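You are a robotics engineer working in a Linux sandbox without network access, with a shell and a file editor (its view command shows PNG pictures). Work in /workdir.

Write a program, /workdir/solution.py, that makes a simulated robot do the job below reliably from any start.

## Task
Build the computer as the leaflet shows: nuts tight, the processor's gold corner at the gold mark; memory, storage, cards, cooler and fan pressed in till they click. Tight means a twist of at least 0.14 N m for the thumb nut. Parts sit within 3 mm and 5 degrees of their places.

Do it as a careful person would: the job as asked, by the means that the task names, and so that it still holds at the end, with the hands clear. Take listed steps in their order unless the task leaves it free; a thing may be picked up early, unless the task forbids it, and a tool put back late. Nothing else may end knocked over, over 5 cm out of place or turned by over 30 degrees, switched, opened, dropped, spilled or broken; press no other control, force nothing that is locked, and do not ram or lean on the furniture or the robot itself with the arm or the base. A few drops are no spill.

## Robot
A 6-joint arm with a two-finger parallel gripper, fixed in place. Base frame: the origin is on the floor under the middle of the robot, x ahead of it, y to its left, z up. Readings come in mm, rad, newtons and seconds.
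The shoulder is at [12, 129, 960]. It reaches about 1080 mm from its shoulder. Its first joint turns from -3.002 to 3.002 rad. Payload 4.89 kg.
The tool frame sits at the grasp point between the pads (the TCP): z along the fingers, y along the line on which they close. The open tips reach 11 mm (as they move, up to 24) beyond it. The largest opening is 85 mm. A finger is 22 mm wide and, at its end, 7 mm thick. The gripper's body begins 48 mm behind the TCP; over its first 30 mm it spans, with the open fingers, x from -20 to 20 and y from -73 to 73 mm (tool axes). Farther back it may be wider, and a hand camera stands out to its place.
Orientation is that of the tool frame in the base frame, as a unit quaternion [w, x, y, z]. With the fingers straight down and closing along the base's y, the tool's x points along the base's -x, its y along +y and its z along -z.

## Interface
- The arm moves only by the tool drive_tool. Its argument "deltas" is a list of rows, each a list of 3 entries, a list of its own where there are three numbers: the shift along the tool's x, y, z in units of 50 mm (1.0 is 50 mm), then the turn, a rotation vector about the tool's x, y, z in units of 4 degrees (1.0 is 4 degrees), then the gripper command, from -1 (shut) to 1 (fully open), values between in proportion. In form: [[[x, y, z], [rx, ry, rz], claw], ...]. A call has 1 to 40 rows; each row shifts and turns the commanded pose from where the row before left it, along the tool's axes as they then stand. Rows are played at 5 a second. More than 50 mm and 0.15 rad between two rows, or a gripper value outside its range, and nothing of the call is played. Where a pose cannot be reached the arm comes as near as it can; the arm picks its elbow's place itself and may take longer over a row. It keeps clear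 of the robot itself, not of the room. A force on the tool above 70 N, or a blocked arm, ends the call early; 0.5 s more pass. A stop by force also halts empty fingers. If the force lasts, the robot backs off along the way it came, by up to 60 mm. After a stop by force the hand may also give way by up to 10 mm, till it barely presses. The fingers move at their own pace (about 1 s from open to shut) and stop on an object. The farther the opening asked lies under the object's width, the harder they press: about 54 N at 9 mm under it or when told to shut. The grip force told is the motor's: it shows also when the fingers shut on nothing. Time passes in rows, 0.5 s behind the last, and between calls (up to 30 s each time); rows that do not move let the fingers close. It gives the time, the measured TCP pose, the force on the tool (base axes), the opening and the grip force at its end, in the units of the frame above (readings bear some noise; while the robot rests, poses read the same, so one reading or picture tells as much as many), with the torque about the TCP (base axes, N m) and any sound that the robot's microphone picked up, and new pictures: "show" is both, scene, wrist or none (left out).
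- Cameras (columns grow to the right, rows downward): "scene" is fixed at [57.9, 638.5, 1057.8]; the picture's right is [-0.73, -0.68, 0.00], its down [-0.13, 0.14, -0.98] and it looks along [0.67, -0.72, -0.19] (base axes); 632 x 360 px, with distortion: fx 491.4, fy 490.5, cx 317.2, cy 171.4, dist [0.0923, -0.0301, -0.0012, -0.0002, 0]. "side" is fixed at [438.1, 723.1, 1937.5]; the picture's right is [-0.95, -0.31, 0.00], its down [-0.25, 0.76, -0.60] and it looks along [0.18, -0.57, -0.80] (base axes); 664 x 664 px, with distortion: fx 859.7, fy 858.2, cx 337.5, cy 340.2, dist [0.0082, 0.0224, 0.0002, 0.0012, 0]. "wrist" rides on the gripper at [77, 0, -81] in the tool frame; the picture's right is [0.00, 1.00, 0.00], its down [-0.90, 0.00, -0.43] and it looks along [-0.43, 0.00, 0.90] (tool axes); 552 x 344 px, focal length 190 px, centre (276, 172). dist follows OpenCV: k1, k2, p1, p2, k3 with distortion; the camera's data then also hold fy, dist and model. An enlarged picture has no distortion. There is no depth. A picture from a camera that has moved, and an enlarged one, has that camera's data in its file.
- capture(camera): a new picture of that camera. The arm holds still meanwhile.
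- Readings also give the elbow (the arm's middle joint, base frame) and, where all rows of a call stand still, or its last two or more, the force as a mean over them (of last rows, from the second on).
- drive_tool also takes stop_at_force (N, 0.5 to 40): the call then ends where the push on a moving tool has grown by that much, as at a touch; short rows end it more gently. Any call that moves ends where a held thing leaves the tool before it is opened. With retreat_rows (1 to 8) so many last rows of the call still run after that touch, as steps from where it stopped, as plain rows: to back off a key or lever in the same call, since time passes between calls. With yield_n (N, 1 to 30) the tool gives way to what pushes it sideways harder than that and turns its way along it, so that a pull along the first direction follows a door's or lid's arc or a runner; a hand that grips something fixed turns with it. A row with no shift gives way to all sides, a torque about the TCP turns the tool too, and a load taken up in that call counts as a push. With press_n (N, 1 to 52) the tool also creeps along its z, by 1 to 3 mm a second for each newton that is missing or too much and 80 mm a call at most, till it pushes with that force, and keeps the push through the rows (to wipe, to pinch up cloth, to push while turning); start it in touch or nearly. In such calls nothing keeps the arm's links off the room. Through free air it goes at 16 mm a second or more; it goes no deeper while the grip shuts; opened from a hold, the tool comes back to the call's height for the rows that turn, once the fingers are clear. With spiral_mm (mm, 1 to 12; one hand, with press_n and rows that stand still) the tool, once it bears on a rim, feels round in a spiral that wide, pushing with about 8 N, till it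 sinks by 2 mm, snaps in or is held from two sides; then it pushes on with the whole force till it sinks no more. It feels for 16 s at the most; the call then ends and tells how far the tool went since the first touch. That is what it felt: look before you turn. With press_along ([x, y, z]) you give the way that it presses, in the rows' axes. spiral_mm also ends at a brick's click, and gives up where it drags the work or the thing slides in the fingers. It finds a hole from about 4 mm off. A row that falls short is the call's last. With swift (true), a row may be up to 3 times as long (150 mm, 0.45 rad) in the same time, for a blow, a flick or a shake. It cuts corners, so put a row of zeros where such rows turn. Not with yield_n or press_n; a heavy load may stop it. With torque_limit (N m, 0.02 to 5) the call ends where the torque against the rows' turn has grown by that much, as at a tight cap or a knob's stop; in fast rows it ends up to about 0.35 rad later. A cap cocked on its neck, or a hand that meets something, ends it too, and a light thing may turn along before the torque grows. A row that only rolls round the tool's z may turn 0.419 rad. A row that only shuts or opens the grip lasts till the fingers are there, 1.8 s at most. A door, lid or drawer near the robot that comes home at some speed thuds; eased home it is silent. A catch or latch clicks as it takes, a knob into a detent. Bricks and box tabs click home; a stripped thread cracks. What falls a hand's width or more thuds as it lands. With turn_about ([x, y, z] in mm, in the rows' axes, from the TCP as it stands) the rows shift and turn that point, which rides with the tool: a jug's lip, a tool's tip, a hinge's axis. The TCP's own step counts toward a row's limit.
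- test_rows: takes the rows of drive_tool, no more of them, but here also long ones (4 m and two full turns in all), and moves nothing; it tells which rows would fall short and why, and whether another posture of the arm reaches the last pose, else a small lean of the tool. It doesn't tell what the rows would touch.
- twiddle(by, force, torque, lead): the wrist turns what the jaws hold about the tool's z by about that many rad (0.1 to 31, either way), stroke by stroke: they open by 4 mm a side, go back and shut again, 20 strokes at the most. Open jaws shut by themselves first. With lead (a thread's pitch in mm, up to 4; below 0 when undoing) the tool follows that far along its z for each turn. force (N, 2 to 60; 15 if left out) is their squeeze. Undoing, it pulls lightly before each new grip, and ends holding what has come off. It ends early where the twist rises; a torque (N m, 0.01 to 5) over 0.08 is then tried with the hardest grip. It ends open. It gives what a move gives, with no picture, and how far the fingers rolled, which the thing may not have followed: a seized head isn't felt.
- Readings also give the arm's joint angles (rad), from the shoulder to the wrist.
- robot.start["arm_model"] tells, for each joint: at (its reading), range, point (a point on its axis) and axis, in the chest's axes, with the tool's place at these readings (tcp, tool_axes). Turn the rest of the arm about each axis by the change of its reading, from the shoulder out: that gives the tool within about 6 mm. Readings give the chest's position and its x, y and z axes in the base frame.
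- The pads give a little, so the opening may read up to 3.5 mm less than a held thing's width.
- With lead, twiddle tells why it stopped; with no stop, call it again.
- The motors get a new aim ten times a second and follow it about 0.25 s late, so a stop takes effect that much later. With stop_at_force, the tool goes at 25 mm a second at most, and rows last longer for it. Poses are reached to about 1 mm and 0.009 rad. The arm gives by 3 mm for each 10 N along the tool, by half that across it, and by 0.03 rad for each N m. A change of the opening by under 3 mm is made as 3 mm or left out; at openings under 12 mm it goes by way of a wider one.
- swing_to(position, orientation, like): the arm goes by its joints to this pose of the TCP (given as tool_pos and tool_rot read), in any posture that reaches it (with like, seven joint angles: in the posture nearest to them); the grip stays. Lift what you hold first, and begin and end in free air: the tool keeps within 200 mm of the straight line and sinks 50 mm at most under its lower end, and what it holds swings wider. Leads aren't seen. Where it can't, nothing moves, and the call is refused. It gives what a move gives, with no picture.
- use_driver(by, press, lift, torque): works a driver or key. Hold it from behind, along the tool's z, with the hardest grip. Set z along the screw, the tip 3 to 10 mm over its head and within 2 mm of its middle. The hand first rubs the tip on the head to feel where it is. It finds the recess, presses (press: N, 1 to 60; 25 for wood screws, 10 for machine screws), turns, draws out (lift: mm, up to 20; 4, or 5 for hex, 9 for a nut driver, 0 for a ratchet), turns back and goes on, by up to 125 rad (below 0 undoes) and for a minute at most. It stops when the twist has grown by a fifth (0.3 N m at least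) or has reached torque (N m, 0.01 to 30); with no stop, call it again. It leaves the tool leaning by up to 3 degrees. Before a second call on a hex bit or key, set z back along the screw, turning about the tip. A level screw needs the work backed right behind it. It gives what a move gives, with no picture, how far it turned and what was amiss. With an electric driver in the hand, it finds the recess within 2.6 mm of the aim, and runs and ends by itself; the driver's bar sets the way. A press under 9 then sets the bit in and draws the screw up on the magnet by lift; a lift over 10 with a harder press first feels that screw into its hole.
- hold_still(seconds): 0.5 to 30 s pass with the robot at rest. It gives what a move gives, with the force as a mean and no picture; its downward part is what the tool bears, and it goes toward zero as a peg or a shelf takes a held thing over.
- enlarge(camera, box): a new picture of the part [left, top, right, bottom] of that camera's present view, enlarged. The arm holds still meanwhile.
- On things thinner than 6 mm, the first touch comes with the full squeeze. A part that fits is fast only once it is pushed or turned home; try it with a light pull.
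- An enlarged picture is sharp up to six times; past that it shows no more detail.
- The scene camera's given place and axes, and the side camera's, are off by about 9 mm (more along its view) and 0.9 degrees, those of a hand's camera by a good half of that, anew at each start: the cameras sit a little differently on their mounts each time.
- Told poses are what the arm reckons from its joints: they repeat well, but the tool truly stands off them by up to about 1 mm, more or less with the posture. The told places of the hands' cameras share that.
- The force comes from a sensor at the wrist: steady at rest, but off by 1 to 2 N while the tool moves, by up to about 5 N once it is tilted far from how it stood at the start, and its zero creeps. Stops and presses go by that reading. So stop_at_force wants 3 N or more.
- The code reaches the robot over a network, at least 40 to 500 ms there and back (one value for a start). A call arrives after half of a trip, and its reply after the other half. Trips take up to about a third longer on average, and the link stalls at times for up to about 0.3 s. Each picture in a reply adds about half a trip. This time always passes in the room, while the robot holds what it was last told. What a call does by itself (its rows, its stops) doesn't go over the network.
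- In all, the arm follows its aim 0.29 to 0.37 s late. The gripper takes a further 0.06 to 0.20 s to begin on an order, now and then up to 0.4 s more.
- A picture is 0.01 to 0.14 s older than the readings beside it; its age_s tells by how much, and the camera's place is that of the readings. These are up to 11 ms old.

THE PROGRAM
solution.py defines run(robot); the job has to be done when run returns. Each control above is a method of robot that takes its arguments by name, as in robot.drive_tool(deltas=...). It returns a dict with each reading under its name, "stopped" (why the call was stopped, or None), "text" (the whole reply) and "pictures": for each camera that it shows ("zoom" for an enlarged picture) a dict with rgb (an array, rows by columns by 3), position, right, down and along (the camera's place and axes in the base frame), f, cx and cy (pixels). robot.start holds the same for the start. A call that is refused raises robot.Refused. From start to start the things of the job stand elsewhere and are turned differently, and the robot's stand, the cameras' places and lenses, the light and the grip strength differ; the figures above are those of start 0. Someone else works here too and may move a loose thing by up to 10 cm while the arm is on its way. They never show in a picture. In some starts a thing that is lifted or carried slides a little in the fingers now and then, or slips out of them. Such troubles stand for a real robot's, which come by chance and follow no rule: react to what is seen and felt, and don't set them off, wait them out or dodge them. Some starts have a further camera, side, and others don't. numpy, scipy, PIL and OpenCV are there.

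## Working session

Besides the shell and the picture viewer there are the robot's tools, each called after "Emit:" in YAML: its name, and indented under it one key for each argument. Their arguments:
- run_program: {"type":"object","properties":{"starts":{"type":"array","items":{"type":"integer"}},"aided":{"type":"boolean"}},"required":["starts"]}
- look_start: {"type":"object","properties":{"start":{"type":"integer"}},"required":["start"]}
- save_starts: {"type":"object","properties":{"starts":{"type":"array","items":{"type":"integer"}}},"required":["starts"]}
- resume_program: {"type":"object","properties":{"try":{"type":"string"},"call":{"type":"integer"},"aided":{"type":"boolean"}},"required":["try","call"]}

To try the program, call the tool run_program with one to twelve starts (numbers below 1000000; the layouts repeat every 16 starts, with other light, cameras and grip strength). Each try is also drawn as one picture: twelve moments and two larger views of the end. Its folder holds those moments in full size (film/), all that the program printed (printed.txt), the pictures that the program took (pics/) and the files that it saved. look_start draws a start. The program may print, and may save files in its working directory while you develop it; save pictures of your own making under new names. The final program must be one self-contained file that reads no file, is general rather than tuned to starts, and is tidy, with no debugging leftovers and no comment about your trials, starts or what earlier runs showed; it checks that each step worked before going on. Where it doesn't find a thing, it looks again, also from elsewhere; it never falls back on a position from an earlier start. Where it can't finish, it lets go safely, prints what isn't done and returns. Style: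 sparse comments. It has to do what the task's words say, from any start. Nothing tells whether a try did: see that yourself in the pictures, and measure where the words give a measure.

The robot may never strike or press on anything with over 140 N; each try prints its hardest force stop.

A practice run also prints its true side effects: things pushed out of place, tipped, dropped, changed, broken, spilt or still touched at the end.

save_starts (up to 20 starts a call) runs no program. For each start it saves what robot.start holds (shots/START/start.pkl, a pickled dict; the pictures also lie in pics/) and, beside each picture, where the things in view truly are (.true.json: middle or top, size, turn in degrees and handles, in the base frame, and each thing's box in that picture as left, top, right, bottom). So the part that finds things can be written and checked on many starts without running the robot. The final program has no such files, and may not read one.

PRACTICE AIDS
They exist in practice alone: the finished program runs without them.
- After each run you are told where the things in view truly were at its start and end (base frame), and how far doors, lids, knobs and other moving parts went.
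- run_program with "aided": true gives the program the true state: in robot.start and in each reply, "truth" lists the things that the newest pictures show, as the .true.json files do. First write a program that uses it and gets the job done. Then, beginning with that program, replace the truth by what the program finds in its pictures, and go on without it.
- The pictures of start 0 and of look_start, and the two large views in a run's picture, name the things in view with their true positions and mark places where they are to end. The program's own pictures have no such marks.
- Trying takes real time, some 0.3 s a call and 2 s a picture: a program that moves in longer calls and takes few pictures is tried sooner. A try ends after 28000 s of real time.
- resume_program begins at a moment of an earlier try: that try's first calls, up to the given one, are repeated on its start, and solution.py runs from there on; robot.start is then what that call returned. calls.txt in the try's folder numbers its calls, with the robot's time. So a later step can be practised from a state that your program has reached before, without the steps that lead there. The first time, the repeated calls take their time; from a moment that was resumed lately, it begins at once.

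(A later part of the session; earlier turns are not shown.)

```bash
cd /workdir && cat src/a_base.py src/b_vision.py
```

```text
"""Builds the computer of the leaflet. Lengths are in mm, angles in rad, poses are 4x4 matrices."""
import collections
import copy
import functools
import itertools

import cv2
import numpy as np
from scipy.spatial.transform import Rotation

X, Y, Z = np.eye(3)
DEG = np.pi / 180


class Failed(Exception):
    """A step that could not be done."""


class Lost(Failed):
    """The held part has left the jaws."""


def unit(v):
    return v / np.linalg.norm(v, axis=-1, keepdims=True)


def cross(a, b):
    return np.array([a[1] * b[2] - a[2] * b[1], a[2] * b[0] - a[0] * b[2], a[0] * b[1] - a[1] * b[0]])


def pose(p=(0, 0, 0), rotation=None):
    T = np.eye(4)
    T[:3, 3] = p
    if rotation is not None:
        T[:3, :3] = rotation
    return T


def shift(x=0.0, y=0.0, z=0.0):
    return pose((x, y, z))


def turn(axis, angle=1.0):
    return pose(rotation=Rotation.from_rotvec(np.asarray(axis, float) * angle).as_matrix())


def flat(x, y, z, yaw):
    return shift(x, y, z) @ turn(Z, yaw)


def rigid(T):
    return pose(T[:3, 3], Rotation.from_matrix(T[:3, :3]).as_matrix())


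def inv(T):
    return pose(-T[:3, :3].T @ T[:3, 3], T[:3, :3].T)


def apply(T, points):
    return np.asarray(points, float) @ T[:3, :3].T + T[:3, 3]


def nudge(six):
    return pose(six[:3], Rotation.from_rotvec(six[3:]).as_matrix())


def as_six(T):
    return np.r_[T[:3, 3], Rotation.from_matrix(T[:3, :3]).as_rotvec()]


def yaw_of(T):
    return np.arctan2(T[1, 0], T[0, 0])


def wrap(angle, period=2 * np.pi):
    return (angle + period / 2) % period - period / 2


def gap(A, B):
    """Distance and angle between two poses."""
    d = as_six(inv(A) @ B)
    return np.linalg.norm(d[:3]), np.linalg.norm(d[3:])


def far_apart(A, B):
    return np.max(np.divide(gap(A, B), (10, 0.5))) > 1


def raised(T, height):
    return shift(z=height) @ T


def blend(A, B, t):
    rotation = A[:3, :3] @ Rotation.from_rotvec(as_six(inv(A) @ B)[3:] * t).as_matrix()
    return pose(A[:3, 3] * (1 - t) + B[:3, 3] * t, rotation)


# ---------------------------------------------------------------- models and pictures

RED, BROWN, COPPER, GOLD, GREEN, BLUE, NAVY, BLACK, DARK, PALE = range(10)


class Shape:
    """Edge samples of a part, spots of known colour, and the boxes that make up its body."""

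    def __init__(self, step=2.0):
        self.step = step
        self.points, self.tangents, self.bulge = np.zeros((0, 3)), np.zeros((0, 3)), np.zeros(0)
        self.low, self.high = np.zeros((0, 3)), np.zeros((0, 3))
        self.spots, self.colours = np.zeros((0, 3)), np.zeros(0, int)

    def add(self, points, tangents, bulge=0.0):
        self.points = np.vstack([self.points, points])
        self.tangents = np.vstack([self.tangents, np.broadcast_to(tangents, points.shape)])
        self.bulge = np.r_[self.bulge, np.full(len(points), bulge)]
        return self

    def line(self, a, b, bulge=0.0):
        a, b = np.array(a, float), np.array(b, float)
        length = np.linalg.norm(b - a)
        if length > 2.5:
            t = np.linspace(1 / length, 1 - 1 / length, max(2, int(length / self.step)))
            self.add(a + t[:, None] * (b - a), (b - a) / length, bulge)
        return self

    def loop(self, corners):
        for a, b in zip(corners, corners[1:] + corners[:1]):
            self.line(a, b)
        return self

    def rect(self, x0, x1, y0, y1, z):
        return self.loop([(x0, y0, z), (x1, y0, z), (x1, y1, z), (x0, y1, z)])

    def circle(self, centre, radius, u=X, v=Y):
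        a = np.linspace(0, 2 * np.pi, max(16, int(2 * np.pi * radius / self.step)), endpoint=False)[:, None]
        return self.add(centre + radius * (np.cos(a) * u + np.sin(a) * v), np.cos(a) * v - np.sin(a) * u)

    def solid(self, x0, x1, y0, y1, z0, z1):
        self.low = np.vstack([self.low, (x0, y0, z0)])
        self.high = np.vstack([self.high, (x1, y1, z1)])
        return self

    def box(self, x0, x1, y0, y1, z0, z1, foot=True):
        self.rect(x0, x1, y0, y1, z1)
        if foot:
            self.rect(x0, x1, y0, y1, z0)
        for x in (x0, x1):
            for y in (y0, y1):
                self.line((x, y, z0), (x, y, z1))
        return self.solid(x0, x1, y0, y1, z0, z1)

    def walls(self, x, y, dx, dy, wall, z0, z1):
        """A rim around an opening that reaches dx and dy either way from (x, y)."""
        x0, x1, y0, y1 = x - dx - wall, x + dx + wall, y - dy - wall, y + dy + wall
        self.rect(x0, x1, y0, y1, z1).rect(x0, x1, y0, y1, z0).rect(x - dx, x + dx, y - dy, y + dy, z1)
        self.solid(x0, x - dx, y0, y1, z0, z1).solid(x + dx, x1, y0, y1, z0, z1)
        return self.solid(x0, x1, y0, y - dy, z0, z1).solid(x0, x1, y + dy, y1, z0, z1)

    def rod(self, x, y, z0, z1, radius):
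        for bulge in (radius, -radius):
            self.line((x, y, z0), (x, y, z1), bulge)
        return self

    def drum(self, x, y, z0, z1, radius, foot=True):
        self.rod(x, y, z0, z1, radius).circle((x, y, z1), radius)
        if foot:
            self.circle((x, y, z0), radius)
        for a in np.radians([15, 35, 55, 75]):
            dx, dy = radius * np.cos(a), radius * np.sin(a)
            self.solid(x - dx, x + dx, y - dy, y + dy, z0, z1)
        return self

    def paint(self, colour, xs, ys, zs):
        spots = np.stack(np.meshgrid(xs, ys, zs), -1).reshape(-1, 3)
        self.spots, self.colours = np.vstack([self.spots, spots]), np.r_[self.colours, np.full(len(spots), colour)]
        return self

    def include(self, other, offset):
        for name in ('points', 'low', 'high', 'spots'):
            setattr(self, name, np.vstack([getattr(self, name), getattr(other, name) + offset]))
        for name in ('tangents', 'bulge', 'colours'):
            setattr(self, name, np.concatenate([getattr(self, name), getattr(other, name)]))
        return self

    @property
    def middle(self):
        volumes = np.prod(self.high - self.low, axis=1)
        return volumes @ (self.low + self.high) / 2 / volumes.sum()

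    def corners(self, T):
        mix = np.array(list(np.ndindex(2, 2, 2)))[:, None]
        return apply(T, (self.low * mix + self.high * (1 - mix)).reshape(-1, 3))

    def boxes(self, T):
        """Rows of centre, three axes, half sizes and rounding, for the solids at this pose."""
        axes = np.broadcast_to(T[:3, :3].T, (len(self.low), 3, 3))
        centres, halves = apply(T, (self.low + self.high) / 2), (self.high - self.low) / 2
        return np.concatenate([centres[:, None], axes, halves[:, None], 0 * halves[:, None]], 1)

    def crossings(self, starts, rays, margin=0.0):
        """How far along each ray it enters and leaves each solid; it misses those that it would leave first."""
        starts, rays = starts[..., None, :], np.where(np.abs(rays) < 1e-9, 1e-9, rays)[..., None, :]
        a, b = (self.low - margin - starts) / rays, (self.high + margin - starts) / rays
        return np.minimum(a, b).max(2), np.maximum(a, b).min(2)

    def hides(self, eye, points, margin=-0.15):
        """Which of the points are out of sight from the eye, all in the shape's frame."""
        near, far = self.crossings(eye, points - eye, margin)
        return ((near < far) & (near < 1) & (far > 0)).any(1)


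def camera_pose(picture):
    return rigid(pose(picture['position'], np.stack([picture[k] for k in ('right', 'down', 'along')], 1)))


class View:
    """A picture with its camera. The mount corrects the camera's told place, white its colour cast.
    Screens are the robot's own bodies, as (shape, pose) pairs."""

    def __init__(self, picture, tool, screens, mount, white):
        self.rgb = np.ascontiguousarray(picture['rgb'])
        self.f, self.centre = float(picture['f']), np.float32([picture['cx'], picture['cy']]) - 0.5
        self.told, self.tool, self.screens, self.mount, self.white = camera_pose(picture), tool, screens, mount, white
        self.size = np.array(self.rgb.shape[1::-1])
        self.blurred = {}

    @property
    def camera(self):
        return self.told @ self.mount

    def from_tool(self):
        """The same view in the tool's frame, in which a held part stands still."""
        view, back = copy.copy(self), inv(self.tool)
        view.told, view.tool, view.screens = back @ self.told, np.eye(4), [(s, back @ T) for s, T in self.screens]
        return view

    def pixels(self, local):
        return self.f * local[..., :2] / np.maximum(local[..., 2:], 1) + self.centre

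    def project(self, points):
        return self.pixels(apply(inv(self.camera), points))

    def on_level(self, uv, z):
        camera = self.camera
        uv = (np.asarray(uv, float) - self.centre) / self.f
        ray = np.concatenate([uv, np.ones(uv.shape[:-1] + (1,))], -1) @ camera[:3, :3].T
        return camera[:3, 3] + ray * (z - camera[2, 3]) / ray[..., 2:]

    def inside(self, uv, border=0):
        u, v, (right, bottom) = uv[..., 0], uv[..., 1], self.size - 1 - border
        return (u >= border) & (v >= border) & (u <= right) & (v <= bottom)

    def sample(self, uv, blur=0.7):
        """Colours at these pixels, on a scale that lifts the dark ones."""
        if blur not in self.blurred:
            self.blurred[blur] = cv2.GaussianBlur(16 * np.sqrt(self.rgb.astype(np.float32) + 8), (0, 0), blur)
        flat_uv = uv.reshape(-1, 2).astype(np.float32)
        grid = np.zeros((-(-len(flat_uv) // 1024) * 1024, 2), np.float32)
        grid[:len(flat_uv)] = flat_uv
        colours = cv2.remap(self.blurred[blur], grid.reshape(-1, 1024, 2), None, cv2.INTER_LINEAR,
                            borderMode=cv2.BORDER_REPLICATE)
        return colours.reshape(-1, 3)[:len(flat_uv)].reshape(uv.shape[:-1] + (3,))

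    def masks(self):
        rgb = cv2.GaussianBlur(self.rgb / (255 * self.white), (0, 0), 0.7).astype(np.float32)
        hue, rich, bright = cv2.split(cv2.cvtColor(rgb, cv2.COLOR_RGB2HSV))
        hue, usual = (hue + 30) % 360 - 30, np.percentile(bright, 65)
        rich = rich * (bright > 0.06)
        bands = [(-20, 6, 0.3), (2, 17, 0.3), (12, 35, 0.35), (33, 68, 0.22), (100, 175, 0.22), (190, 250, 0.28),
                 (210, 250, 0.66)]
        masks = [(hue > low) & (hue < high) & (rich > least) for low, high, least in bands]
        masks += [(bright < share * usual) & (rich < 0.4) for share in (0.45, 0.72)]
        return np.array(masks + [(bright > 0.95 * usual) & (rich < 0.25)])

    def coloured(self, uv, colours):
        u, v = np.moveaxis(np.clip(np.rint(uv), 0, self.size - 1).astype(int), -1, 0)
        return self.masks[colours, v, u] & self.inside(uv)

    def blobs(self, colour, level, least, most):
        """Middles, on that level, of the patches of a colour whose area lies between least and most."""
        mask = self.masks[colour].astype(np.uint8)
        scale = (self.camera[2, 3] - level) / self.f
        kernel = np.ones((1 + 2 * int(np.sqrt(least) / scale / 8),) * 2, np.uint8)
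        mask = cv2.morphologyEx(cv2.morphologyEx(mask, cv2.MORPH_CLOSE, kernel), cv2.MORPH_OPEN, kernel)
        found = []
        for contour in cv2.findContours(mask, cv2.RETR_LIST, cv2.CHAIN_APPROX_NONE)[0]:
            if len(contour) < 5 or cv2.contourArea(contour, True) > 0:
                continue
            rim = self.on_level(contour[:, 0], level)
            if np.all((rim - self.camera[:3, 3]) @ self.camera[:3, 2] > 0):
                middle, sides, _ = cv2.minAreaRect(rim[:, :2].astype(np.float32))
                if least < (sides[0] + scale) * (sides[1] + scale) < most:
                    found.append(np.r_[middle, level])
        return found

    def blocked(self, points, others=()):
        """Which points the robot or the other (shape, pose) pairs cover."""
        hidden = np.zeros(len(points), bool)
        for shape, T, margin in [(*thing, 0.3) for thing in self.screens] + [(*thing, -0.1) for thing in others]:
            back = inv(T)
            hidden |= shape.hides(apply(back, self.camera[:3, 3]), apply(back, points), margin)
        return hidden

    def outline(self, shape, T, others=()):
        """The shape's edge points and tangents that this view should show, in the shape's frame."""
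        eye = apply(inv(T), self.camera[:3, 3])
        side = np.cross(shape.tangents, unit(shape.points - eye))
        slant = np.linalg.norm(side, axis=1)
        points = shape.points + shape.bulge[:, None] * side / np.maximum(slant, 1e-6)[:, None]
        local = apply(inv(self.camera) @ T, points)
        keep = np.flatnonzero(self.inside(self.pixels(local), 4) & (local[:, 2] > 20) & (slant > 0.25))
        keep = keep[~shape.hides(eye, points[keep])]
        keep = keep[~self.blocked(apply(T, points[keep]), others)]
        return points[keep], shape.tangents[keep]

    def spots(self, shape, T, others=()):
        """The shape's coloured spots that this view should show, and their colours."""
        local = apply(inv(self.camera) @ T, shape.spots)
        keep = self.inside(self.pixels(local), 2) & (local[:, 2] > 20)
        keep &= ~shape.hides(apply(inv(T), self.camera[:3, 3]), shape.spots)
        keep &= ~self.blocked(apply(T, shape.spots), others)
        return shape.spots[keep], shape.colours[keep]

    def edges_near(self, T, points, tangents, reach):
        """Pixel, normal, mm per pixel, and offsets and strengths of the edges that cross each normal."""
        to_camera = inv(self.camera) @ T
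        local = apply(to_camera, points)
        uv = self.pixels(local)
        along = unit(self.pixels(apply(to_camera, points + 0.2 * tangents)) - uv)
        normal = along[:, ::-1] * (1, -1)
        scale = local[:, 2] / self.f
        half = int(np.clip(reach / np.median(scale), 3, 60)) + 2
        steps = np.arange(-half, half + 1.0)
        spread = np.linspace(-1, 1, 5)[:, None] * np.clip(0.7 / np.median(scale), 1, 4)
        profile = self.sample(uv[:, None, None] + steps[:, None, None] * normal[:, None, None]
                              + spread * along[:, None, None]).mean(2)
        slope = np.linalg.norm(profile[:, 2:] - profile[:, :-2], axis=2) / 2
        a, b, c = slope[:, :-2], slope[:, 1:-1], slope[:, 2:]
        peak = (b > a) & (b >= c) & (b > 2.0)
        offset = steps[2:-2] + 0.5 * (a - c) / np.minimum(a - 2 * b + c, -1e-6)
        peak &= self.inside(uv[:, None] + offset[..., None] * normal[:, None], 1.5)
        return uv, normal, scale, offset, np.where(peak, b, 0)


PLANAR = (50, 50, 1e-3, 1e-6, 1e-6, 1)
FREE = (50, 50, 20, 0.3, 0.3, 1)


class Fit:
    """A shape's pose, fitted to the edges in some views. Slack is how far each of its six coordinates may stray."""

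    def __init__(self, shape, T, views, slack=PLANAR, others=(), frame=None):
        self.shape, self.T, self.views, self.others = shape, T, views, others
        self.frame = np.eye(4) if frame is None else frame
        self.start, self.slack = T, np.array(slack, float)
        self.seen, self.support, self.sigma = 0, 0.0, np.full(6, np.inf)

    def measure(self, reach):
        self.marks = []
        for view in self.views:
            points, tangents = view.outline(self.shape, self.T, self.others)
            if len(points):
                self.marks.append((view, points) + view.edges_near(self.T, points, tangents, reach))

    def equations(self, width):
        """Normal equations for the pose (first six) and the camera's mount (last six)."""
        H, g, self.hits = np.zeros((12, 12)), np.zeros(12), []
        for view, points, uv, normal, scale, offset, strength in self.marks:
            to_camera = inv(view.camera) @ self.T
            local = apply(to_camera, points)
            miss = (offset - ((view.pixels(local) - uv) * normal).sum(1)[:, None]) * scale[:, None]
            spread = np.maximum(width, 0.7 * scale)[:, None]
            weight = strength / (strength + 6) * np.exp(-0.5 * (miss / spread) ** 2)
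            rows = np.arange(len(points))
            best = weight.argmax(1)
            miss, weight = miss[rows, best], weight[rows, best]
            pull = np.c_[normal, -(normal * local[:, :2]).sum(1) / local[:, 2]]
            own = pull @ to_camera[:3, :3] @ self.frame[:3, :3]
            J = np.c_[own, np.cross(apply(inv(self.frame), points), own), -pull, -np.cross(local, pull)]
            trust = weight / np.maximum(0.5, 1.5 * scale) ** 2
            H += J.T @ (J * trust[:, None])
            g += J.T @ (miss * trust)
            self.hits.append(np.minimum(1, weight / 0.3) * (np.abs(miss) < np.maximum(0.5, 1.2 * scale)))
        self.seen = sum(map(len, self.hits))
        self.support = sum(hits.sum() for hits in self.hits) / max(self.seen, 1)
        strayed = as_six(inv(self.start @ self.frame) @ self.T @ self.frame)
        H[:6, :6] += np.diag(self.slack ** -2)
        g[:6] -= strayed / self.slack ** 2
        return H, g

    def move(self, six):
        self.T = rigid(self.T @ self.frame @ nudge(six) @ inv(self.frame))

    def refine(self, widths=(1.0, 0.5, 0.3)):
        for width in widths:
            self.measure(3 * width + 0.5)
            for _ in range(6):
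                H, g = self.equations(width)
                self.move(np.linalg.solve(H[:6, :6], g[:6]))
        self.sigma = np.sqrt(np.diag(np.linalg.inv(H[:6, :6])))
        return self

    def colour_match(self):
        hits = [view.coloured(view.project(apply(self.T, spots)), colours)
                for view in self.views for spots, colours in [view.spots(self.shape, self.T, self.others)]]
        return (np.concatenate(hits).sum() + 0.5) / (sum(map(len, hits)) + 1)

    def quality(self):
        return self.support * np.sqrt(self.colour_match()) * min(1, self.seen / (0.3 * len(self.shape.points)))

    def evidence(self, other):
        """The support among those edges that would show elsewhere in the other fit."""
        total, count = 4.0, 8
        for (view, points, _, normal, scale, _, _), hits in zip(self.marks, self.hits):
            moved = view.project(apply(other.T, points)) - view.project(apply(self.T, points))
            telling = np.abs((moved * normal).sum(1)) * scale > 0.8
            total, count = total + hits[telling].sum(), count + telling.sum()
        return total / count

    def search(self, spans, grain):
        """Moves to the best pose on a grid that reaches spans either way in each of the six coordinates."""
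        self.score = 0.0
        sights = [(view, *view.outline(self.shape, self.T, self.others), *view.spots(self.shape, self.T, self.others))
                  for view in self.views]
        sights = [s for s in sights if len(s[1]) > 3]
        if not sights:
            return self
        arm = np.sqrt(np.mean(apply(inv(self.frame), np.vstack([s[1] for s in sights])) ** 2) * 3)
        axes = [np.linspace(-s, s, 2 * int(np.ceil(s * (arm if k > 2 else 1) / grain)) + 1)
                for k, s in enumerate(spans)]
        grid = np.stack(np.meshgrid(*axes, indexing='ij'), -1).reshape(-1, 6).astype(np.float32)
        turns = Rotation.from_rotvec(grid[:, 3:]).as_matrix().astype(np.float32)
        edges, colour = np.zeros((2, len(grid)))
        total, used, painted = sum(len(s[1]) for s in sights), 0, 0
        for view, points, tangents, spots, colours in sights:
            pick = np.linspace(0, len(points) - 1, min(len(points), 3 + 200 * len(points) // total)).astype(int)
            used, painted = used + len(pick), painted + len(spots)
            to_camera = (inv(view.camera) @ self.T @ self.frame).astype(np.float32)
            points, spots = (apply(inv(self.frame), p).astype(np.float32) for p in (points[pick], spots))
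            tangents = (tangents[pick] @ self.frame[:3, :3]).astype(np.float32)
            blur = max(0.8, round(grain * view.f / np.median(apply(to_camera, points)[:, 2])) / 2)
            for i in range(0, len(grid), 500):
                R = (to_camera[:3, :3] @ turns[i:i + 500]).transpose(0, 2, 1)
                origin = (grid[i:i + 500, :3] @ to_camera[:3, :3].T + to_camera[:3, 3])[:, None]
                local = points @ R + origin
                uv = view.pixels(local)
                along = view.pixels(local + tangents @ R) - uv
                normal = along[..., ::-1] * np.float32([blur, -blur]) / np.hypot(along[..., :1], along[..., 1:] + 1e-6)
                step = view.sample(uv + normal, blur) - view.sample(uv - normal, blur)
                step = np.sqrt(np.einsum('...k,...k', step, step))
                edges[i:i + 500] += (step / (step + 15) * view.inside(uv)).sum(1)
                colour[i:i + 500] += view.coloured(view.pixels(spots @ R + origin), colours).sum(1)
        score = edges / used + 0.4 * colour / (painted + 2)
        self.score = score.max()
        self.move(grid[score.argmax()].astype(float))
        return self


def calibrate(fit, mount):
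    """Fits the pose and, in place, the mount that the views share. Each view first finds its edges alone."""
    alone = [Fit(fit.shape, fit.T, [view], (20, 20, 10, 0.02, 0.02, 0.03), fit.others) for view in fit.views]
    alone = [f.search((15, 15, 8, 0, 0, 0.015), 3).refine((2, 1, 0.5)) for f in alone]
    fit.marks = [mark for f in alone if f.support > 0.6 for mark in f.marks]
    slack = np.array([8, 8, 8, 0.02, 0.02, 0.02])
    for width in (20, 5, 2, 1, 0.5, 0.3):
        if width < 2:
            fit.measure(3 * width + 0.5)
        for _ in range(6):
            H, g = fit.equations(width)
            H[6:, 6:] += np.diag(slack ** -2)
            g[6:] -= as_six(mount) / slack ** 2
            step = np.linalg.solve(H, g)
            fit.move(step[:6])
            mount[:] = mount @ nudge(step[6:])
    return fit


def register(view, shape, T, point, span, others):
    """Corrects, in place, the mount of a far view so that it shows the shape at T; False if it doesn't fit."""
    frame = inv(T) @ pose(point, view.camera[:3, :3])
    fit = Fit(shape, T, [view], (span, span, span / 2) + (span / 1500,) * 3, others, frame)
    if span > 10:
        fit.search((span, span, 0, 0, 0, 0.02), 3).refine((3, 2))
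    fit.search((2, 2, 0, 0, 0, 0), 0.7).refine()
    say('register', (as_six(inv(T @ frame) @ fit.T @ frame) * (1, 1, 1, 1e3, 1e3, 1e3)).round(1), 'sup %.2f' % fit.support, fit.seen)  # dev
    fits = bool(fit.support > 0.6 and fit.seen > 40)
    if fits:
        view.mount[:] = inv(view.told) @ T @ inv(fit.T) @ view.camera
    return fits
```

```bash
cd /workdir && cat src/c_parts.py src/d_arm.py
```

```text
# ---------------------------------------------------------------- the parts

STUDS = [(-99, -94), (99, -94), (99, 94), (-99, 94)]
TRAY_HEIGHT, STUD_TOP, SPACER_HEIGHT, BOARD_TOP, PAD_HEIGHT = 10.0, 27.5, 14.0, 1.6, 12.0
BAY, DRIVE_SLOT = (152.5, 0), (207.6, 0)
SOCKET, STORAGE_FRAME, LONG_SLOT, SHORT_SLOT = (-20, 35), (-25, -31.2), (-29.8, -56.3), (-39.9, -97.3)
MEMORY_SLOTS = [(50.3, 25.8), (75.3, 25.8)]
RACK_SLOTS = {'memory stick 1': (0, -68, 64, 0.9, 7), 'memory stick 2': (0, -28, 64, 0.9, 7),
              'network card': (-65, 18, 20, 1, 16), 'graphics card': (-15, 73, 42, 1, 7),
              'drive': (40, 18, 50, 3.7, 15)}
LEANING_BITES = {'memory stick': 10, 'network card': 12, 'graphics card': 9, 'drive': 14}
RACK_PLACES = {name: (x, y, 0) for name, (x, y, *_) in RACK_SLOTS.items()}


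def tray_shape():
    s = Shape(3).rect(-117.5, 226.6, -113, 113, 0).solid(-117.5, 226.6, -113, 113, -TRAY_HEIGHT, 0)
    for x, y in STUDS:
        s.rod(x, y, 1, STUD_TOP - 2, 2.4).solid(x - 2, x + 2, y - 2, y + 2, 0, STUD_TOP)
    s.paint(PALE, (-80, 0, 80), (-90, 0, 90), 0).paint(DARK, (202.3, 213), (-40, -15, 15, 40), 18)
    return s.walls(*BAY, 20.7, 75.6, 2.9, 0, 16).walls(*DRIVE_SLOT, 4.1, 50.6, 2.5, 0, 18)


def rack_shape():
    s = Shape(3).rect(-95, 95, -85, 85, 0).solid(-95, 95, -85, 85, -3, 0).box(-60, 61, 58, 64.3, 0, 10, foot=False)
    for x, y, length, opening, height in RACK_SLOTS.values():
        for side in (-1, 1):
            s.box(x - length, x + length, *sorted((y + side * opening, y + side * (opening + 6))), 0, height, foot=False)
    return s.paint(BLUE, (-85, -40, 0, 40, 85), (-80, -48, -5, 40), 0)


def leaflet_shape():
    s = Shape(6).rect(-210, 210, 0, 310, 0).solid(-215, 215, -2, 325, -6, 0)
    return s.paint(PALE, (-206, 206), (20, 60, 120), 0).paint(PALE, np.linspace(-200, 200, 7), 4, 0)


def board_shape():
    s = Shape().rect(-110, 110, -105, 105, BOARD_TOP).solid(-110, 110, -105, 105, 0, BOARD_TOP)
    for x, y in STUDS:
        s.circle((x, y, BOARD_TOP), 3.1)
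    s.box(-109.1, -85.3, -44.7, 54.3, BOARD_TOP, 30.7).box(94.3, 105.4, -30, 30, BOARD_TOP, 15.1)
    s.box(36.3, 66, -92.3, -82.3, BOARD_TOP, 9)
    x, y = SOCKET
    s.box(x - 22.6, x + 22.6, y - 26.9, y + 26.9, BOARD_TOP, 4.2).rect(x - 17.1, x + 17.1, y - 20.6, y + 20.6, 4.7)
    s.rect(x - 5, x + 5, y - 6.1, y + 6.1, 4.7)
    for side in (-1, 1):
        s.box(*sorted((x + 19.3 * side, x + 22 * side)), y - 25.7, y + 25.7, 4.2, 6.6, foot=False)
        for end in (y - 25.7, y + 23):
            s.box(*sorted((x + 11.3 * side, x + 19.3 * side)), end, end + 2.7, 4.2, 6.6, foot=False)
        post = x + 34 * side
        s.drum(post, y, BOARD_TOP, 15, 4.9).rod(post, y, 15, 24, 2.5).solid(post - 2, post + 2, y - 2, y + 2, 15, 26)
    for k in range(8):
        s.circle((-74, 72 - 11 * k, 9.1), 2.9).solid(-76.3, -71.7, 69.7 - 11 * k, 74.3 - 11 * k, BOARD_TOP, 9.1)
    s.walls(*STORAGE_FRAME, 40.5, 11.5, 2, BOARD_TOP, 4)
    s.walls(*LONG_SLOT, 42.5, 1.3, 2.5, BOARD_TOP, 7.8).walls(*SHORT_SLOT, 10.4, 1.2, 2.4, BOARD_TOP, 7.8)
    for slot in MEMORY_SLOTS:
        s.walls(*slot, 1.1, 64.3, 2.5, BOARD_TOP, 8.1)
    s.paint(GOLD, (x - 11, x + 11), (y - 14, y + 14), 4.7).paint(PALE, 100, (-20, 0, 20), 15.1)
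    return s.paint(GREEN, (-70, 30, 90), (-75, -48, 100), BOARD_TOP)


def ring_shape(radius, foot, top, colour):
    s = Shape(1).drum(0, 0, foot, top, radius).circle((0, 0, top), 2.9).solid(-4, 4, -4, 4, 0, top)
    face, side = 0.35 * (radius + 2.9), 0.71 * radius
    return s.paint(colour, (-face, face), (-face, face), top).paint(colour, (-side, side), (-side, side), (7, 11))


def processor_shape():
    s = Shape(1).box(-18.6, 18.6, -22.5, 22.5, 0, 1.2).box(-15.5, 15.5, -18.2, 18.2, 1.2, 4.2)
    return s.paint(GREEN, (-12, 0, 12), (-20.6, 20.6), 1.2).paint(GOLD, (-13.5, -12), (-16, -14.5), 4.2)


def pad_shape():
    return Shape(1.5).box(-28, 28, -30.2, 30.2, 0, 1.8).paint(BLUE, (-25, 25), (-27, 0, 27), 1.8)


def storage_shape():
    s = Shape(2.5).box(-39.9, 39.9, -10.9, 10.9, 0, 6).paint(COPPER, (-35, -12, 12, 35), (-6, -2, 2, 6), 14)
    for y in range(-10, 11, 4):
        s.box(-39.9, 39.9, y - 1, y + 1, 6, 14, foot=False)
    return s


def memory_shape():
    s = Shape(1.5).box(-66.3, 66.3, -2.8, 2.8, 7, 35.5).box(-50, 50, -3.1, 3.1, 29.5, 36)
    s.paint(PALE, (-40, -20, 20, 40), 0, 36).paint(NAVY, (-58, 58), 0, 35.5).paint(PALE, (-40, 0, 40), (-3.1, 3.1), 33)
    s.paint(NAVY, (-60, -30, 0, 30, 60), (-2.8, 2.8), (12, 24))
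    return s.box(-64, 64, -0.7, 0.7, 0, 7)


def cooler_shape():
    s = Shape().box(-20, 20, -22, 22, 0, 5.8).box(-42, 42, -9, 9, 5.8, 8.7).box(-20, 20, -41.4, 41.4, 31.3, 105)
    s.box(20, 48.9, -43, 43, 26.8, 29.8).solid(-11, 11, -20, 20, 8.7, 31.3)
    for side in (-1, 1):
        s.circle((34 * side, 0, 5.8), 3.1).circle((34 * side, 0, 8.7), 3.1)
        s.box(20, 48.9, *sorted((40.5 * side, 43 * side)), 29.8, 64.3, foot=False)
        s.box(46.2, 48.9, *sorted((34.7 * side, 40.5 * side)), 29.8, 64.3, foot=False)
        s.circle((9, 28.5 * side, 105), 3).circle((-9, 28.5 * side, 105), 3)
    s.paint(COPPER, (-12, 0, 12), (-22, 22), 3).paint(COPPER, (-12, 12), (-14, 14), 0)
    s.paint(COPPER, (-9, 9), (-28.5, 28.5), 105)
    return s.paint(DARK, (27, 42), (-43, 43), (36, 58)).paint(DARK, 35, (-25, 0, 25), (26.8, 29.8))


def fan_shape():
    s = Shape().box(-12.5, 12.5, -39.7, 39.7, -39.7, 39.7)
    s.paint(BROWN, (-12.5, 12.5), (-14, 0, 14), (-14, 0, 14)).paint(PALE, (-12.5, 12.5), (-35, 35), (-35, 35))
    s.paint(PALE, 0, (-25, 25), (-39.7, 39.7)).paint(PALE, 0, (-39.7, 39.7), (-25, 25))
    return s.circle((-12.5, 0, 0), 37.7, Y, Z).circle((12.5, 0, 0), 37.7, Y, Z)


def blades_shape():
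    """The fan's leading edges, which show where its top is."""
    s = Shape().solid(-9, 9, -39, 39, -39, 39)
    for k in range(9):
        for face in (UPRIGHT, turn(Y, np.pi)):
            s.line(*apply(face @ turn(X, (10 + 40 * k) * DEG), [(-11, -14, 6.5), (-11, -35, 6.5)]))
    return s


def graphics_shape():
    s = Shape(1.5).box(-50, 85, -0.8, 0.8, 8, 68).box(-44.5, 81.5, -15.5, -0.8, 10, 68).rect(-40, 78, -15.4, -3, 68.2)
    s.paint(COPPER, (-30, 0, 30, 70), -9, 68.2).paint(DARK, (-40, 18, 77), -15.5, (16, 58))
    s.paint(GREEN, (-35, 18, 70), 0.8, (20, 58))
    return s.box(-52, -50, -17.2, 1.5, 8, 77).box(-42, 42, -0.8, 0.8, 0, 8)


def network_shape():
    s = Shape(1).box(-35, 25, -0.8, 0.8, 8, 58).box(-20, 15, -3.8, -0.8, 25, 53)
    s.paint(RED, (-28, 20), (-0.8, 0.8), (20, 35, 50))
    return s.box(-37, -35, -5.8, 1.8, 8, 70).box(-10, 10, -0.8, 0.8, 0, 8)


def drive_shape():
    s = Shape(1.5).box(-49.8, 49.8, -3.5, 3.5, 0, 69.7)
    for y in (-3.5, 3.5):
        s.loop([(-35.3, y, 24.7), (35.3, y, 24.7), (35.3, y, 61.5), (-35.3, y, 61.5)])
    return s.paint(GOLD, (-25, 0, 25), (-3.5, 3.5), 57).paint(DARK, (-43, 43), (-3.5, 3.5), (30, 60))


def supply_shape():
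    s = Shape().box(-19.7, 19.7, -74.8, 74.8, 0, 81.7).paint(DARK, (-12, 12), (-65, -22, 22, 65), 81.7)
    return s.paint(DARK, (-19.7, 19.7), (-65, 65), (15, 70)).paint(DARK, 0, (-74.8, 74.8), (15, 70))


UPRIGHT = np.eye(4)
OVER = turn(X, np.pi)
SIDES = [turn(X, side * 90 * DEG) for side in (-1, 1)]
END = turn(Y, 90 * DEG)
COOLER_SIDES = [turn(Y, -0.045) @ side for side in SIDES]


class Part:
    """A thing on the bench. Rests are the turns in which it can lie; stands need careful putting down. Each sign is a way it may be laid out: its turn,
    the point whose colour (cue) gives it away, and how far that point may be from the patch of colour, whose area
    lies within bounds. Fold is its symmetry about its own vertical, 0 if it is round. Last is its pose when it went
    missing, and misses counts how often each grip has failed on it."""

    def __init__(self, name, shape, fold, rests, cue=None, bounds=None, signs=(), stands=()):
        self.name, self.shape, self.fold, self.rests, self.stands = name, shape, fold, rests, list(stands)
        self.cue, self.bounds, self.signs = cue, bounds, signs
        self.kind = name.rstrip(' 1234')
        self.T, self.last, self.fixed, self.racked, self.vouched = None, None, False, False, False
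        self.misses = collections.Counter()
        self.alike = [turn(Z, a) for a in np.linspace(0, 2 * np.pi, fold or 18, endpoint=False)]
        if self.kind == 'spacer':
            self.alike += [shift(z=SPACER_HEIGHT) @ OVER @ S for S in self.alike]

    @property
    def middle(self):
        return apply(self.T, self.shape.middle)

    @property
    def radius(self):
        return np.linalg.norm(self.shape.corners(UPRIGHT) - self.shape.middle, axis=1).max()

    def yaws(self, rest, count):
        """Evenly spaced turns about the vertical, without those that leave it lying as before."""
        if not self.fold and abs(rest[2, 2]) > 0.99:
            return [0.0]
        twice = any(gap(pose(rotation=(rest @ S)[:3, :3]), turn(Z, np.pi) @ rest)[1] < 0.01 for S in self.alike)
        return np.arange(count // (1 + twice)) * 2 * np.pi / count

    def forget(self):
        self.T, self.last, self.racked = None, self.last if self.T is None else self.T, False

    def resting(self, rest):
        """The pose in which it lies that way on the origin."""
        x, y, _ = apply(rest, self.shape.middle)
        return shift(-x, -y, -self.shape.corners(rest)[:, 2].min()) @ rest


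def make_parts():
    parts = [
        Part('tray', tray_shape(), 1, [], BLACK, (1100, 6000), [(UPRIGHT, (*DRIVE_SLOT, 10), 12)]),
        Part('rack', rack_shape(), 1, [], BLUE, (15000, 60000), [(UPRIGHT, (0, 0, 0), 40)]),
        Part('mainboard', board_shape(), 1, [UPRIGHT], GOLD, (700, 3000), [(UPRIGHT, (*SOCKET, 4.7), 6)]),
        Part('pad', pad_shape(), 2, [], BLUE, (300, 8000), [(UPRIGHT, (0, 0, 2), 14)]),
        Part('processor', processor_shape(), 1, [UPRIGHT, OVER], GOLD, (15, 150), [(UPRIGHT, (-12.5, -15, 4.2), 5)]),
        Part('storage module', storage_shape(), 2, [UPRIGHT, SIDES[0], OVER], COPPER, (900, 5000),
             [(UPRIGHT, (0, 0, 9), 14)]),
        Part('fan', fan_shape(), 2, [END, UPRIGHT, SIDES[0], OVER], BROWN, (400, 8000),
             [(END, (-10, 0, 0), 16), (UPRIGHT, (0, 0, 0), 24)]),
        Part('power supply', supply_shape(), 2, [UPRIGHT, END, SIDES[0]], BLACK, (3000, 45000),
             [(UPRIGHT, (0, 0, 50), 50)]),
        Part('memory stick 1', memory_shape(), 2, SIDES[:1], stands=[END]),
        Part('memory stick 2', memory_shape(), 2, SIDES[:1], stands=[END]),
        Part('network card', network_shape(), 1, SIDES, stands=[inv(END)]),
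        Part('graphics card', graphics_shape(), 1, SIDES, stands=[inv(END)]),
        Part('drive', drive_shape(), 2, SIDES[:1], stands=[END])]
    for k in range(1, 5):
        parts += [Part(f'nut {k}', ring_shape(10.4, 5.6, 14.8, RED), 0, [UPRIGHT, END, OVER], RED, (120, 1100),
                       [(UPRIGHT, (0, 0, 9), 8)]),
                  Part(f'spacer {k}', ring_shape(6.4, 0, SPACER_HEIGHT, GOLD), 0, [UPRIGHT, END], GOLD, (40, 600),
                       [(UPRIGHT, (0, 0, 8), 6)])]
    parts.append(Part('cooler', cooler_shape(), 1, [UPRIGHT, *COOLER_SIDES, END, turn(Y, -77 * DEG), OVER], COPPER,
                      (15, 4000), [(side, (0, 0, 10), 22) for side in COOLER_SIDES]
                      + [(UPRIGHT, (9, 28.5, 105), 6), (UPRIGHT, (0, 0, 8), 22)]))
    return {part.name: part for part in parts}


class Seat:
    """Where a part belongs on its base. It meets its guides at depth above that, and is in them below inside.
    One with a tab goes into a narrow slot along its x. One that has to pass close by its base is held aside till
    then."""

    def __init__(self, name, base, T, depth, inside, clicks=False, tab=False, aside=0.0):
        self.name, self.base, self.T, self.depth, self.inside = name, base, T, depth, inside
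        self.clicks, self.tab, self.aside = clicks, tab, aside


def make_seats():
    """In the order of the leaflet."""
    across, board_level = 90 * DEG, SPACER_HEIGHT + BOARD_TOP
    seats = [Seat(f'spacer {k}', 'tray', shift(*stud), STUD_TOP, 3) for k, stud in enumerate(STUDS, 1)]
    seats.append(Seat('mainboard', 'tray', shift(z=SPACER_HEIGHT), STUD_TOP - SPACER_HEIGHT, 3))
    seats += [Seat(f'nut {k}', 'tray', shift(*stud, board_level), STUD_TOP - board_level, 8.5)
              for k, stud in enumerate(STUDS, 1)]
    seats.append(Seat('storage module', 'mainboard', shift(*STORAGE_FRAME, BOARD_TOP), 2.4, 2, clicks=True))
    seats.append(Seat('processor', 'mainboard', shift(*SOCKET, 4.6), 2.0, 1.2))
    seats += [Seat(f'memory stick {k}', 'mainboard', flat(*slot, BOARD_TOP, across), 6.5, 1.5, clicks=True, tab=True)
              for k, slot in enumerate(MEMORY_SLOTS, 1)]
    return seats + [
        Seat('cooler', 'mainboard', shift(*SOCKET, 8.8), 13.4, 7, clicks=True),
        Seat('fan', 'cooler', shift(33, 0, 69.5), 35.5, 16, clicks=True, aside=6),
        Seat('network card', 'mainboard', shift(*SHORT_SLOT, BOARD_TOP), 6.3, 1.5, clicks=True, tab=True),
        Seat('graphics card', 'mainboard', shift(*LONG_SLOT, BOARD_TOP), 6.3, 3, clicks=True, tab=True),
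        Seat('drive', 'tray', flat(*DRIVE_SLOT, 0, across), 18.0, 3, tab=True),
        Seat('power supply', 'tray', shift(*BAY), 16.0, 3)]


# ---------------------------------------------------------------- the arm

CAMERA = pose((77.1, 0, -81.7), [[0, -0.90288, -0.42989], [1, 0, 0], [0, -0.42989, 0.90288]])
DOWN = pose(rotation=np.diag([-1.0, 1, -1]))
SHOULDER = np.array([60.0, 0, 960])
UPPER_ARM, FOREARM, WRIST_SIDE, WRIST_AHEAD, WRIST_TO_TCP = 425.0, 392.0, 134.0, 100.0, 242.0
UPPER_ARM_SIDE, PEDESTAL_ROOM = 138.0, 335.0
HAND_SPOTS = np.array([(0, 0, -170), (0, 0, -120), (0, 0, -70), (85, 0, -100)])
FOREARM_ROOM = np.array([123, 123, 123, 85])
FULL_OPEN = 85.0
GIVE = 0.15


def hand(yaw, tilt=0.0):
    """The tool's turn with the camera looking toward yaw and the fingers leaning that way by tilt."""
    return turn(Z, yaw) @ turn(Y, -tilt) @ DOWN


def bearing(point):
    return np.arctan2(point[1] - SHOULDER[1], point[0] - SHOULDER[0])


def tip_reach(width):
    return np.interp(width, (0, 15, 25, 40, 55, 70, 85.3), (24.3, 24.6, 24.3, 23.0, 20.4, 16.5, 11.1))


@functools.lru_cache(None)
def hand_shape(width):
    s, half, tip = Shape(), width / 2, tip_reach(width)
    bent = 0.8 * (1 - width / FULL_OPEN)
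    knuckle = 37 + 31.5 * np.cos(bent) + 4 * np.sin(bent), -93 + 31.5 * np.sin(bent) - 4 * np.cos(bent)
    link = np.linspace((half + 33, tip - 52), knuckle, 4)
    solids = [(6, 0, 7.3, 38, 0), (9.3, 0, 7.3, 38, 1.7), (11, 0, 7.3, 38, 5), (7.5, 7, 14.5, 42, 6),
              (14, 1, 20, 50, 37), (19.5, 1, 33, 52, 42)]
    solids += [(19.5, 1, max(a[0], b[0]) - half, tip - b[1] + 6, tip - a[1]) for a, b in zip(link, link[1:])]
    for x, inner, outer, back, front in solids:
        for side in (-1, 1):
            s.solid(-x, x, *sorted((side * (half + inner), side * (half + outer))), tip - back, tip - front)
    s.solid(-20, 20, -half - 1, half + 1, -100, -48)
    s.solid(-39, 39, -28, 28, -290, -88).solid(-28, 28, -42, 42, -290, -70)
    return s.solid(-57, -28, -25, 25, -135, -80)


CAMERA_BODY = Shape().solid(63, 102, -17, 17, -123, -77).solid(30, 70, -8, 8, -138, -105)


def posture(T):
    """Joint angles, spare reach, and the points along the arm for a tool pose; None if out of reach."""
    z = T[:3, 2]
    wrist = T[:3, 3] - WRIST_TO_TCP * z - SHOULDER
    radius = np.hypot(*wrist[:2])
    if radius < 2 * WRIST_SIDE:
        return None
    pan = np.arctan2(wrist[1], wrist[0]) - np.arcsin(WRIST_SIDE / radius)
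    out, left = np.array([np.cos(pan), np.sin(pan), 0]), np.array([-np.sin(pan), np.cos(pan), 0])
    if abs(z @ left) > 0.93:
        return None
    ahead = unit(cross(z, left))
    inner = wrist - WRIST_AHEAD * ahead - WRIST_SIDE * left
    span = np.linalg.norm(inner)
    spare = UPPER_ARM + FOREARM - span
    if spare < 1 or span < 200 or (inner[2] < -50 and inner @ out < PEDESTAL_ROOM):
        return None
    bend = np.arccos((span ** 2 - UPPER_ARM ** 2 - FOREARM ** 2) / (2 * UPPER_ARM * FOREARM))
    lift = np.arctan2(inner @ out, inner[2]) - np.arctan2(FOREARM * np.sin(bend), UPPER_ARM + FOREARM * np.cos(bend))
    pitch = lift + bend + np.arctan2(ahead[2], ahead @ out)
    roll = np.arctan2(T[:3, 1] @ ahead, T[:3, 1] @ cross(ahead, z))
    if not -1.0 < pitch < 4.65:
        return None
    elbow = UPPER_ARM * (np.sin(lift) * out + np.cos(lift) * Z)
    spots, forearm = apply(T, HAND_SPOTS) - SHOULDER - elbow, (inner - elbow) / FOREARM
    if np.any(np.linalg.norm(spots - np.clip(spots @ forearm, 0, FOREARM)[:, None] * forearm, axis=1) < FOREARM_ROOM):
        return None
    joints = np.array([pan, lift, bend, pitch, np.arccos(z @ left), roll])
    points = [UPPER_ARM_SIDE * left, elbow + UPPER_ARM_SIDE * left, elbow, inner, inner + WRIST_SIDE * left, wrist]
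    return joints, spare, SHOULDER + np.array(points)


def tool_pose(joints):
    pan, lift, bend, pitch, swing, roll = joints
    out, left = np.array([np.cos(pan), np.sin(pan), 0]), np.array([-np.sin(pan), np.cos(pan), 0])
    upper, fore = (np.sin(a) * out + np.cos(a) * Z for a in (lift, lift + bend))
    ahead = np.cos(pitch - lift - bend) * out + np.sin(pitch - lift - bend) * Z
    z = np.cos(swing) * left + np.sin(swing) * cross(left, ahead)
    y = np.sin(roll) * ahead + np.cos(roll) * cross(ahead, z)
    wrist = SHOULDER + UPPER_ARM * upper + FOREARM * fore + WRIST_SIDE * left + WRIST_AHEAD * ahead
    return pose(wrist + WRIST_TO_TCP * z, np.stack([cross(y, z), y, z], 1))


def between(A, B, step=44.0, angle=0.13):
    """Poses on the straight line from A to B, without A."""
    distance, turned = gap(A, B)
    count = max(1, int(np.ceil(max(distance / step, turned / angle))))
    return [blend(A, B, t) for t in np.arange(1, count + 1) / count]


def polyline(*poses, step=44.0, angle=0.13):
    return [T for A, B in zip(poses, poses[1:]) if not np.allclose(A, B) for T in between(A, B, step, angle)]


def sweep(A, B, step):
    """Poses from A to B with all joints turning evenly."""
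    a, b = posture(A)[0], posture(B)[0]
    coarse = [tool_pose(a + t * (b - a)) for t in np.linspace(0, 1, 7)]
    count = 1 + int(6 * max(np.max(np.divide(gap(P, Q), (step, 0.12))) for P, Q in zip(coarse, coarse[1:])))
    return [tool_pose(a + t * (b - a)) for t in np.arange(1, count + 1) / count]


def followable(path):
    """Whether the arm reaches all these poses without unwinding its wrist on the way."""
    postures = [posture(T) for T in path]
    if any(found is None for found in postures):
        return False
    rolls = np.array([found[0][5] for found in postures])
    return np.abs(rolls).max() < 3.03 and np.abs(np.diff(rolls)).max(initial=0) < 1


def lifted(T, height=0.0, least=0):
    """T raised by height, and drawn in toward the robot by least; then moved in, out or up as its reach needs."""
    inward = -unit((T[:3, 3] - SHOULDER) * (1, 1, 0))
    for more in range(0, 300, 4):
        for way in (inward, Z, -inward):
            up = shift(*(inward * least + way * more + Z * height)) @ T
            found = posture(up)
            if found is not None and found[1] >= 3:
                return up
    raise Failed('a place is out of reach')


def hand_boxes(T, width):
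    return np.concatenate([hand_shape(round(width)).boxes(T), CAMERA_BODY.boxes(T)])


def robot_boxes(T, width):
    points = (posture(T) or posture(lifted(T)))[2]
    links = []
    for a, b, radius in zip(points, points[1:], (50, 50, 32, 30, 30)):
        along = unit(b - a)
        across = unit(cross(along, (0.1, 0.2, 1)))
        halves = np.linalg.norm(b - a) / 2 + 30, 11, 11
        links.append([(a + b) / 2, along, across, cross(along, across), halves, (radius,) * 3])
    return np.concatenate([hand_boxes(T, width), links])


def robot_screens(T, width):
    return [(Shape().solid(*np.outer(box[4] + box[5] + 1, (-1, 1)).ravel()), pose(box[0], box[1:4].T))
            for box in robot_boxes(T, width)]


def lowest(boxes):
    return (boxes[:, 0, 2] - np.abs(boxes[:, 1:4, 2] * boxes[:, 4]).sum(1) - boxes[:, 5, 2]).min()


def clearance(A, B, most=30.0):
    """A lower bound of the distance from the boxes A to the unrounded boxes B, negative where they overlap."""
    offset = B[None, :, 0] - A[:, None, 0]
    outside = np.maximum(np.abs(np.einsum('abk,bjk->abj', offset, B[:, 1:4])) - B[:, 4], 0)
    i, j = np.nonzero(np.linalg.norm(outside, axis=2) < most + np.linalg.norm(A[:, 4] + A[:, 5], axis=1)[:, None])
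    if not len(i):
        return most
    a, b = A[i, 1:4], B[j, 1:4]
    crossed = np.cross(a[:, :, None], b[:, None]).reshape(-1, 9, 3)
    axes = np.concatenate([a, b, crossed / (np.linalg.norm(crossed, axis=2, keepdims=True) + 1e-9)], 1)
    spans = np.concatenate([a * A[i, 4, :, None], b * B[j, 4, :, None]], 1)
    apart = np.abs(axes @ offset[i, j, :, None])[..., 0] - np.abs(axes @ spans.transpose(0, 2, 1)).sum(2)
    return min(most, (np.where(np.abs(axes).sum(2) > 0.5, apart, -np.inf).max(1) - A[i, 5, 0]).min())


class Camera:
    """A camera's lens as told, and the corrections found for its place (mount) and its colour cast (white)."""

    def __init__(self, name, picture):
        self.name, self.told, self.size = name, camera_pose(picture), np.array(picture['rgb'].shape[1::-1], float)
        self.f, self.centre = picture['f'], np.array([picture['cx'], picture['cy']])
        self.distortion = picture.get('dist', (0, 0))[:2]
        self.mount, self.white = np.eye(4), np.ones(3)

    def frame(self, told, points, margin, most):
        """The zoom and the middle of a picture that holds these points with a margin around them."""
        local = apply(inv(told @ self.mount), points)
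        depth = np.maximum(local[:, 2:], 20)
        slope = local[:, :2] / depth
        spread = np.minimum((slope ** 2).sum(1, keepdims=True), 1)
        uv = self.f * slope * (1 + self.distortion[0] * spread + self.distortion[1] * spread ** 2) + self.centre
        border = self.f * margin / depth
        low, high = np.maximum((uv - border).min(0), 0), np.minimum((uv + border).max(0), self.size)
        return min(most, *(self.size / np.maximum(high - low, 1))), (low + high) / 2

    def balance(self, views):
        white = np.median([view.rgb[::4, ::4] for view in views], axis=(0, 1, 2))
        self.white[:] = white / white.mean()


class Arm:
    """Tracks the commanded pose (aim) beside the measured one (at), and counts the catches heard to hold."""

    def __init__(self, robot):
        self.robot = robot
        pictures = robot.start['pictures']
        pictures = {**pictures, **LENSES}  # dev
        self.wrist, self.scene = Camera('wrist', pictures['wrist']), Camera('scene', pictures['scene'])
        self.caught, self.loosened, self.settled, self.least_width = 0, False, 1, 0
        self.read(robot.start)
        self.aim, self.opening = self.at.copy(), FULL_OPEN

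    def read(self, reply):
        w, x, y, z = reply['tool_rot']
        self.at = pose(reply['tool_pos'], Rotation.from_quat([x, y, z, w]).as_matrix())
        self.width, self.text, self.stopped = reply['width'], reply['text'], reply['stopped']
        self.force, self.torque = np.array(reply.get('mean force', reply['ft_force'])), np.array(reply['wrist_torque'])
        self.grip_force = reply['grip_force']  # dev
        self.listen(reply)

    def listen(self, reply):
        for line in reply['text'].splitlines():
            if line.startswith('heard'):
                self.caught += line.count('snap') - line.count('pop')
                self.loosened |= 'pop' in line

    def play(self, path, **options):
        """Drives through the poses; False if something stopped it."""
        for first in range(0, len(path), 40):
            part = [self.aim] + path[first:first + 40]
            steps = [as_six(inv(A) @ B) for A, B in zip(part, part[1:])]
            claw = float(np.clip(2 * self.opening / FULL_OPEN - 1, -1, 1))
            rows = [[(s[:3] / 50).tolist(), (s[3:] / (4 * DEG)).tolist(), claw] for s in steps]
            try:
                self.read(self.robot.drive_tool(deltas=rows, **options))
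            except self.robot.Refused as refusal:
                raise Failed(f'a move was refused: {refusal}') from None
            log('play', self, part, options)  # dev
            self.aim = part[-1]
            short = bool(self.stopped) or 'out of reach' in self.text
            if short or 'press_n' in options:
                self.aim, self.settled = self.at.copy(), 0
            if "on the row's line" in self.text:
                fine = [T for A, B in zip(part, part[1:]) for T in between(A, B, 0.2, 0.002)]
                self.aim = min(fine, key=lambda T: np.dot(gap(T, self.at), (1, 30)))
            if self.least_width > 0 and (self.width < self.least_width or 'left the tool' in self.text):
                raise Lost('it slipped from the fingers')
            if short:
                return False
        return True

    def line(self, *targets, step=44.0, angle=0.13, rest=0, **options):
        return self.play(polyline(self.aim, *targets, step=step, angle=angle) + [targets[-1]] * rest, **options)

    def glide(self, path, **options):
        """A move through free air that ends at rest. Where it ends tells what the arm truly aims at."""
        goal = path[-1]
        for _ in range(3):
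            if not self.play(path + [goal], **options):
                raise Failed('the arm was stopped on its way')
            distance, angle = gap(self.at, goal)
            off = distance > 1.8 or angle > 0.018
            self.settled = 1 if off else min(self.settled + 1, 4)
            self.aim = blend(self.aim, self.at, 1 / self.settled)
            if not off:
                break
            path = between(self.aim, goal)

    def move(self, *targets, step=44.0, **options):
        self.glide(polyline(self.aim, *targets, step=step) or [self.aim], **options)

    def push(self, force, rows, sideways=(0, 0, 0), **options):
        """Pushes straight down till the wrist reads that force, and meanwhile shifts sideways."""
        path = [shift(*np.multiply(sideways, (k + 1) / rows)) @ self.aim for k in range(rows)]
        self.play(path, press_n=float(np.clip(force, 1, 52)), press_along=(-self.aim[2, :3]).tolist(), **options)

    def press(self, force, idle):
        """Brings the downward push to that force and gives way to side loads; idle is the reading in free air."""
        more, along = idle[2] + force - self.force[2], self.aim[:3, 2]
        side = (self.force - idle) * (1, 1, 0)
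        side *= min(1, np.linalg.norm(side) / 4)
        self.push(idle[2] + force, 2 + int(abs(more) / 6), GIVE * (side - more * along[2] * along * (1, 1, 0)))

    def moment(self, point, idle):
        """The moment about a point of what loads the tool; idle is the force and the torque read without it."""
        return self.torque - idle[1] + cross(self.at[:3, 3] - point, self.force - idle[0]) / 1000

    def ease(self, idle):
        for _ in range(3):
            if self.force[2] > max(1, idle[2] + 1) + 2.5:
                self.press(1, idle)

    def grip(self, opening):
        self.opening = float(np.clip(opening, 0, FULL_OPEN))
        self.play([self.aim] * 2)

    def shoot(self, camera, zoom, at):
        half = camera.size / 2 / max(zoom, 1.01)
        at = np.clip(at, half, camera.size - half)
        reply = self.robot.enlarge(camera=camera.name, box=np.r_[at - half, at + half].tolist())
        self.listen(reply)
        return reply['pictures']['zoom']

    def look(self, zoom=1.0, at=(0, 0)):
        """A picture from the hand's camera, enlarged about a pixel."""
        screens = [(hand_shape(round(self.width)), self.at)]
        view = View(self.shoot(self.wrist, zoom, at), self.at, screens, self.wrist.mount, self.wrist.white)
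        log('look', self, view)  # dev
        return view

    def look_at(self, points, margin=8.0):
        return self.look(*self.wrist.frame(self.at @ CAMERA, points, margin, 5))

    def watch(self, points, margin):
        """A picture of these points from the fixed camera, with a mount of its own."""
        picture = self.shoot(self.scene, *self.scene.frame(self.scene.told, points, margin, 6))
        view = View(picture, self.at, robot_screens(self.at, self.width), self.scene.mount.copy(), self.scene.white)
        log('look', self, view, True)  # dev
        return view
```

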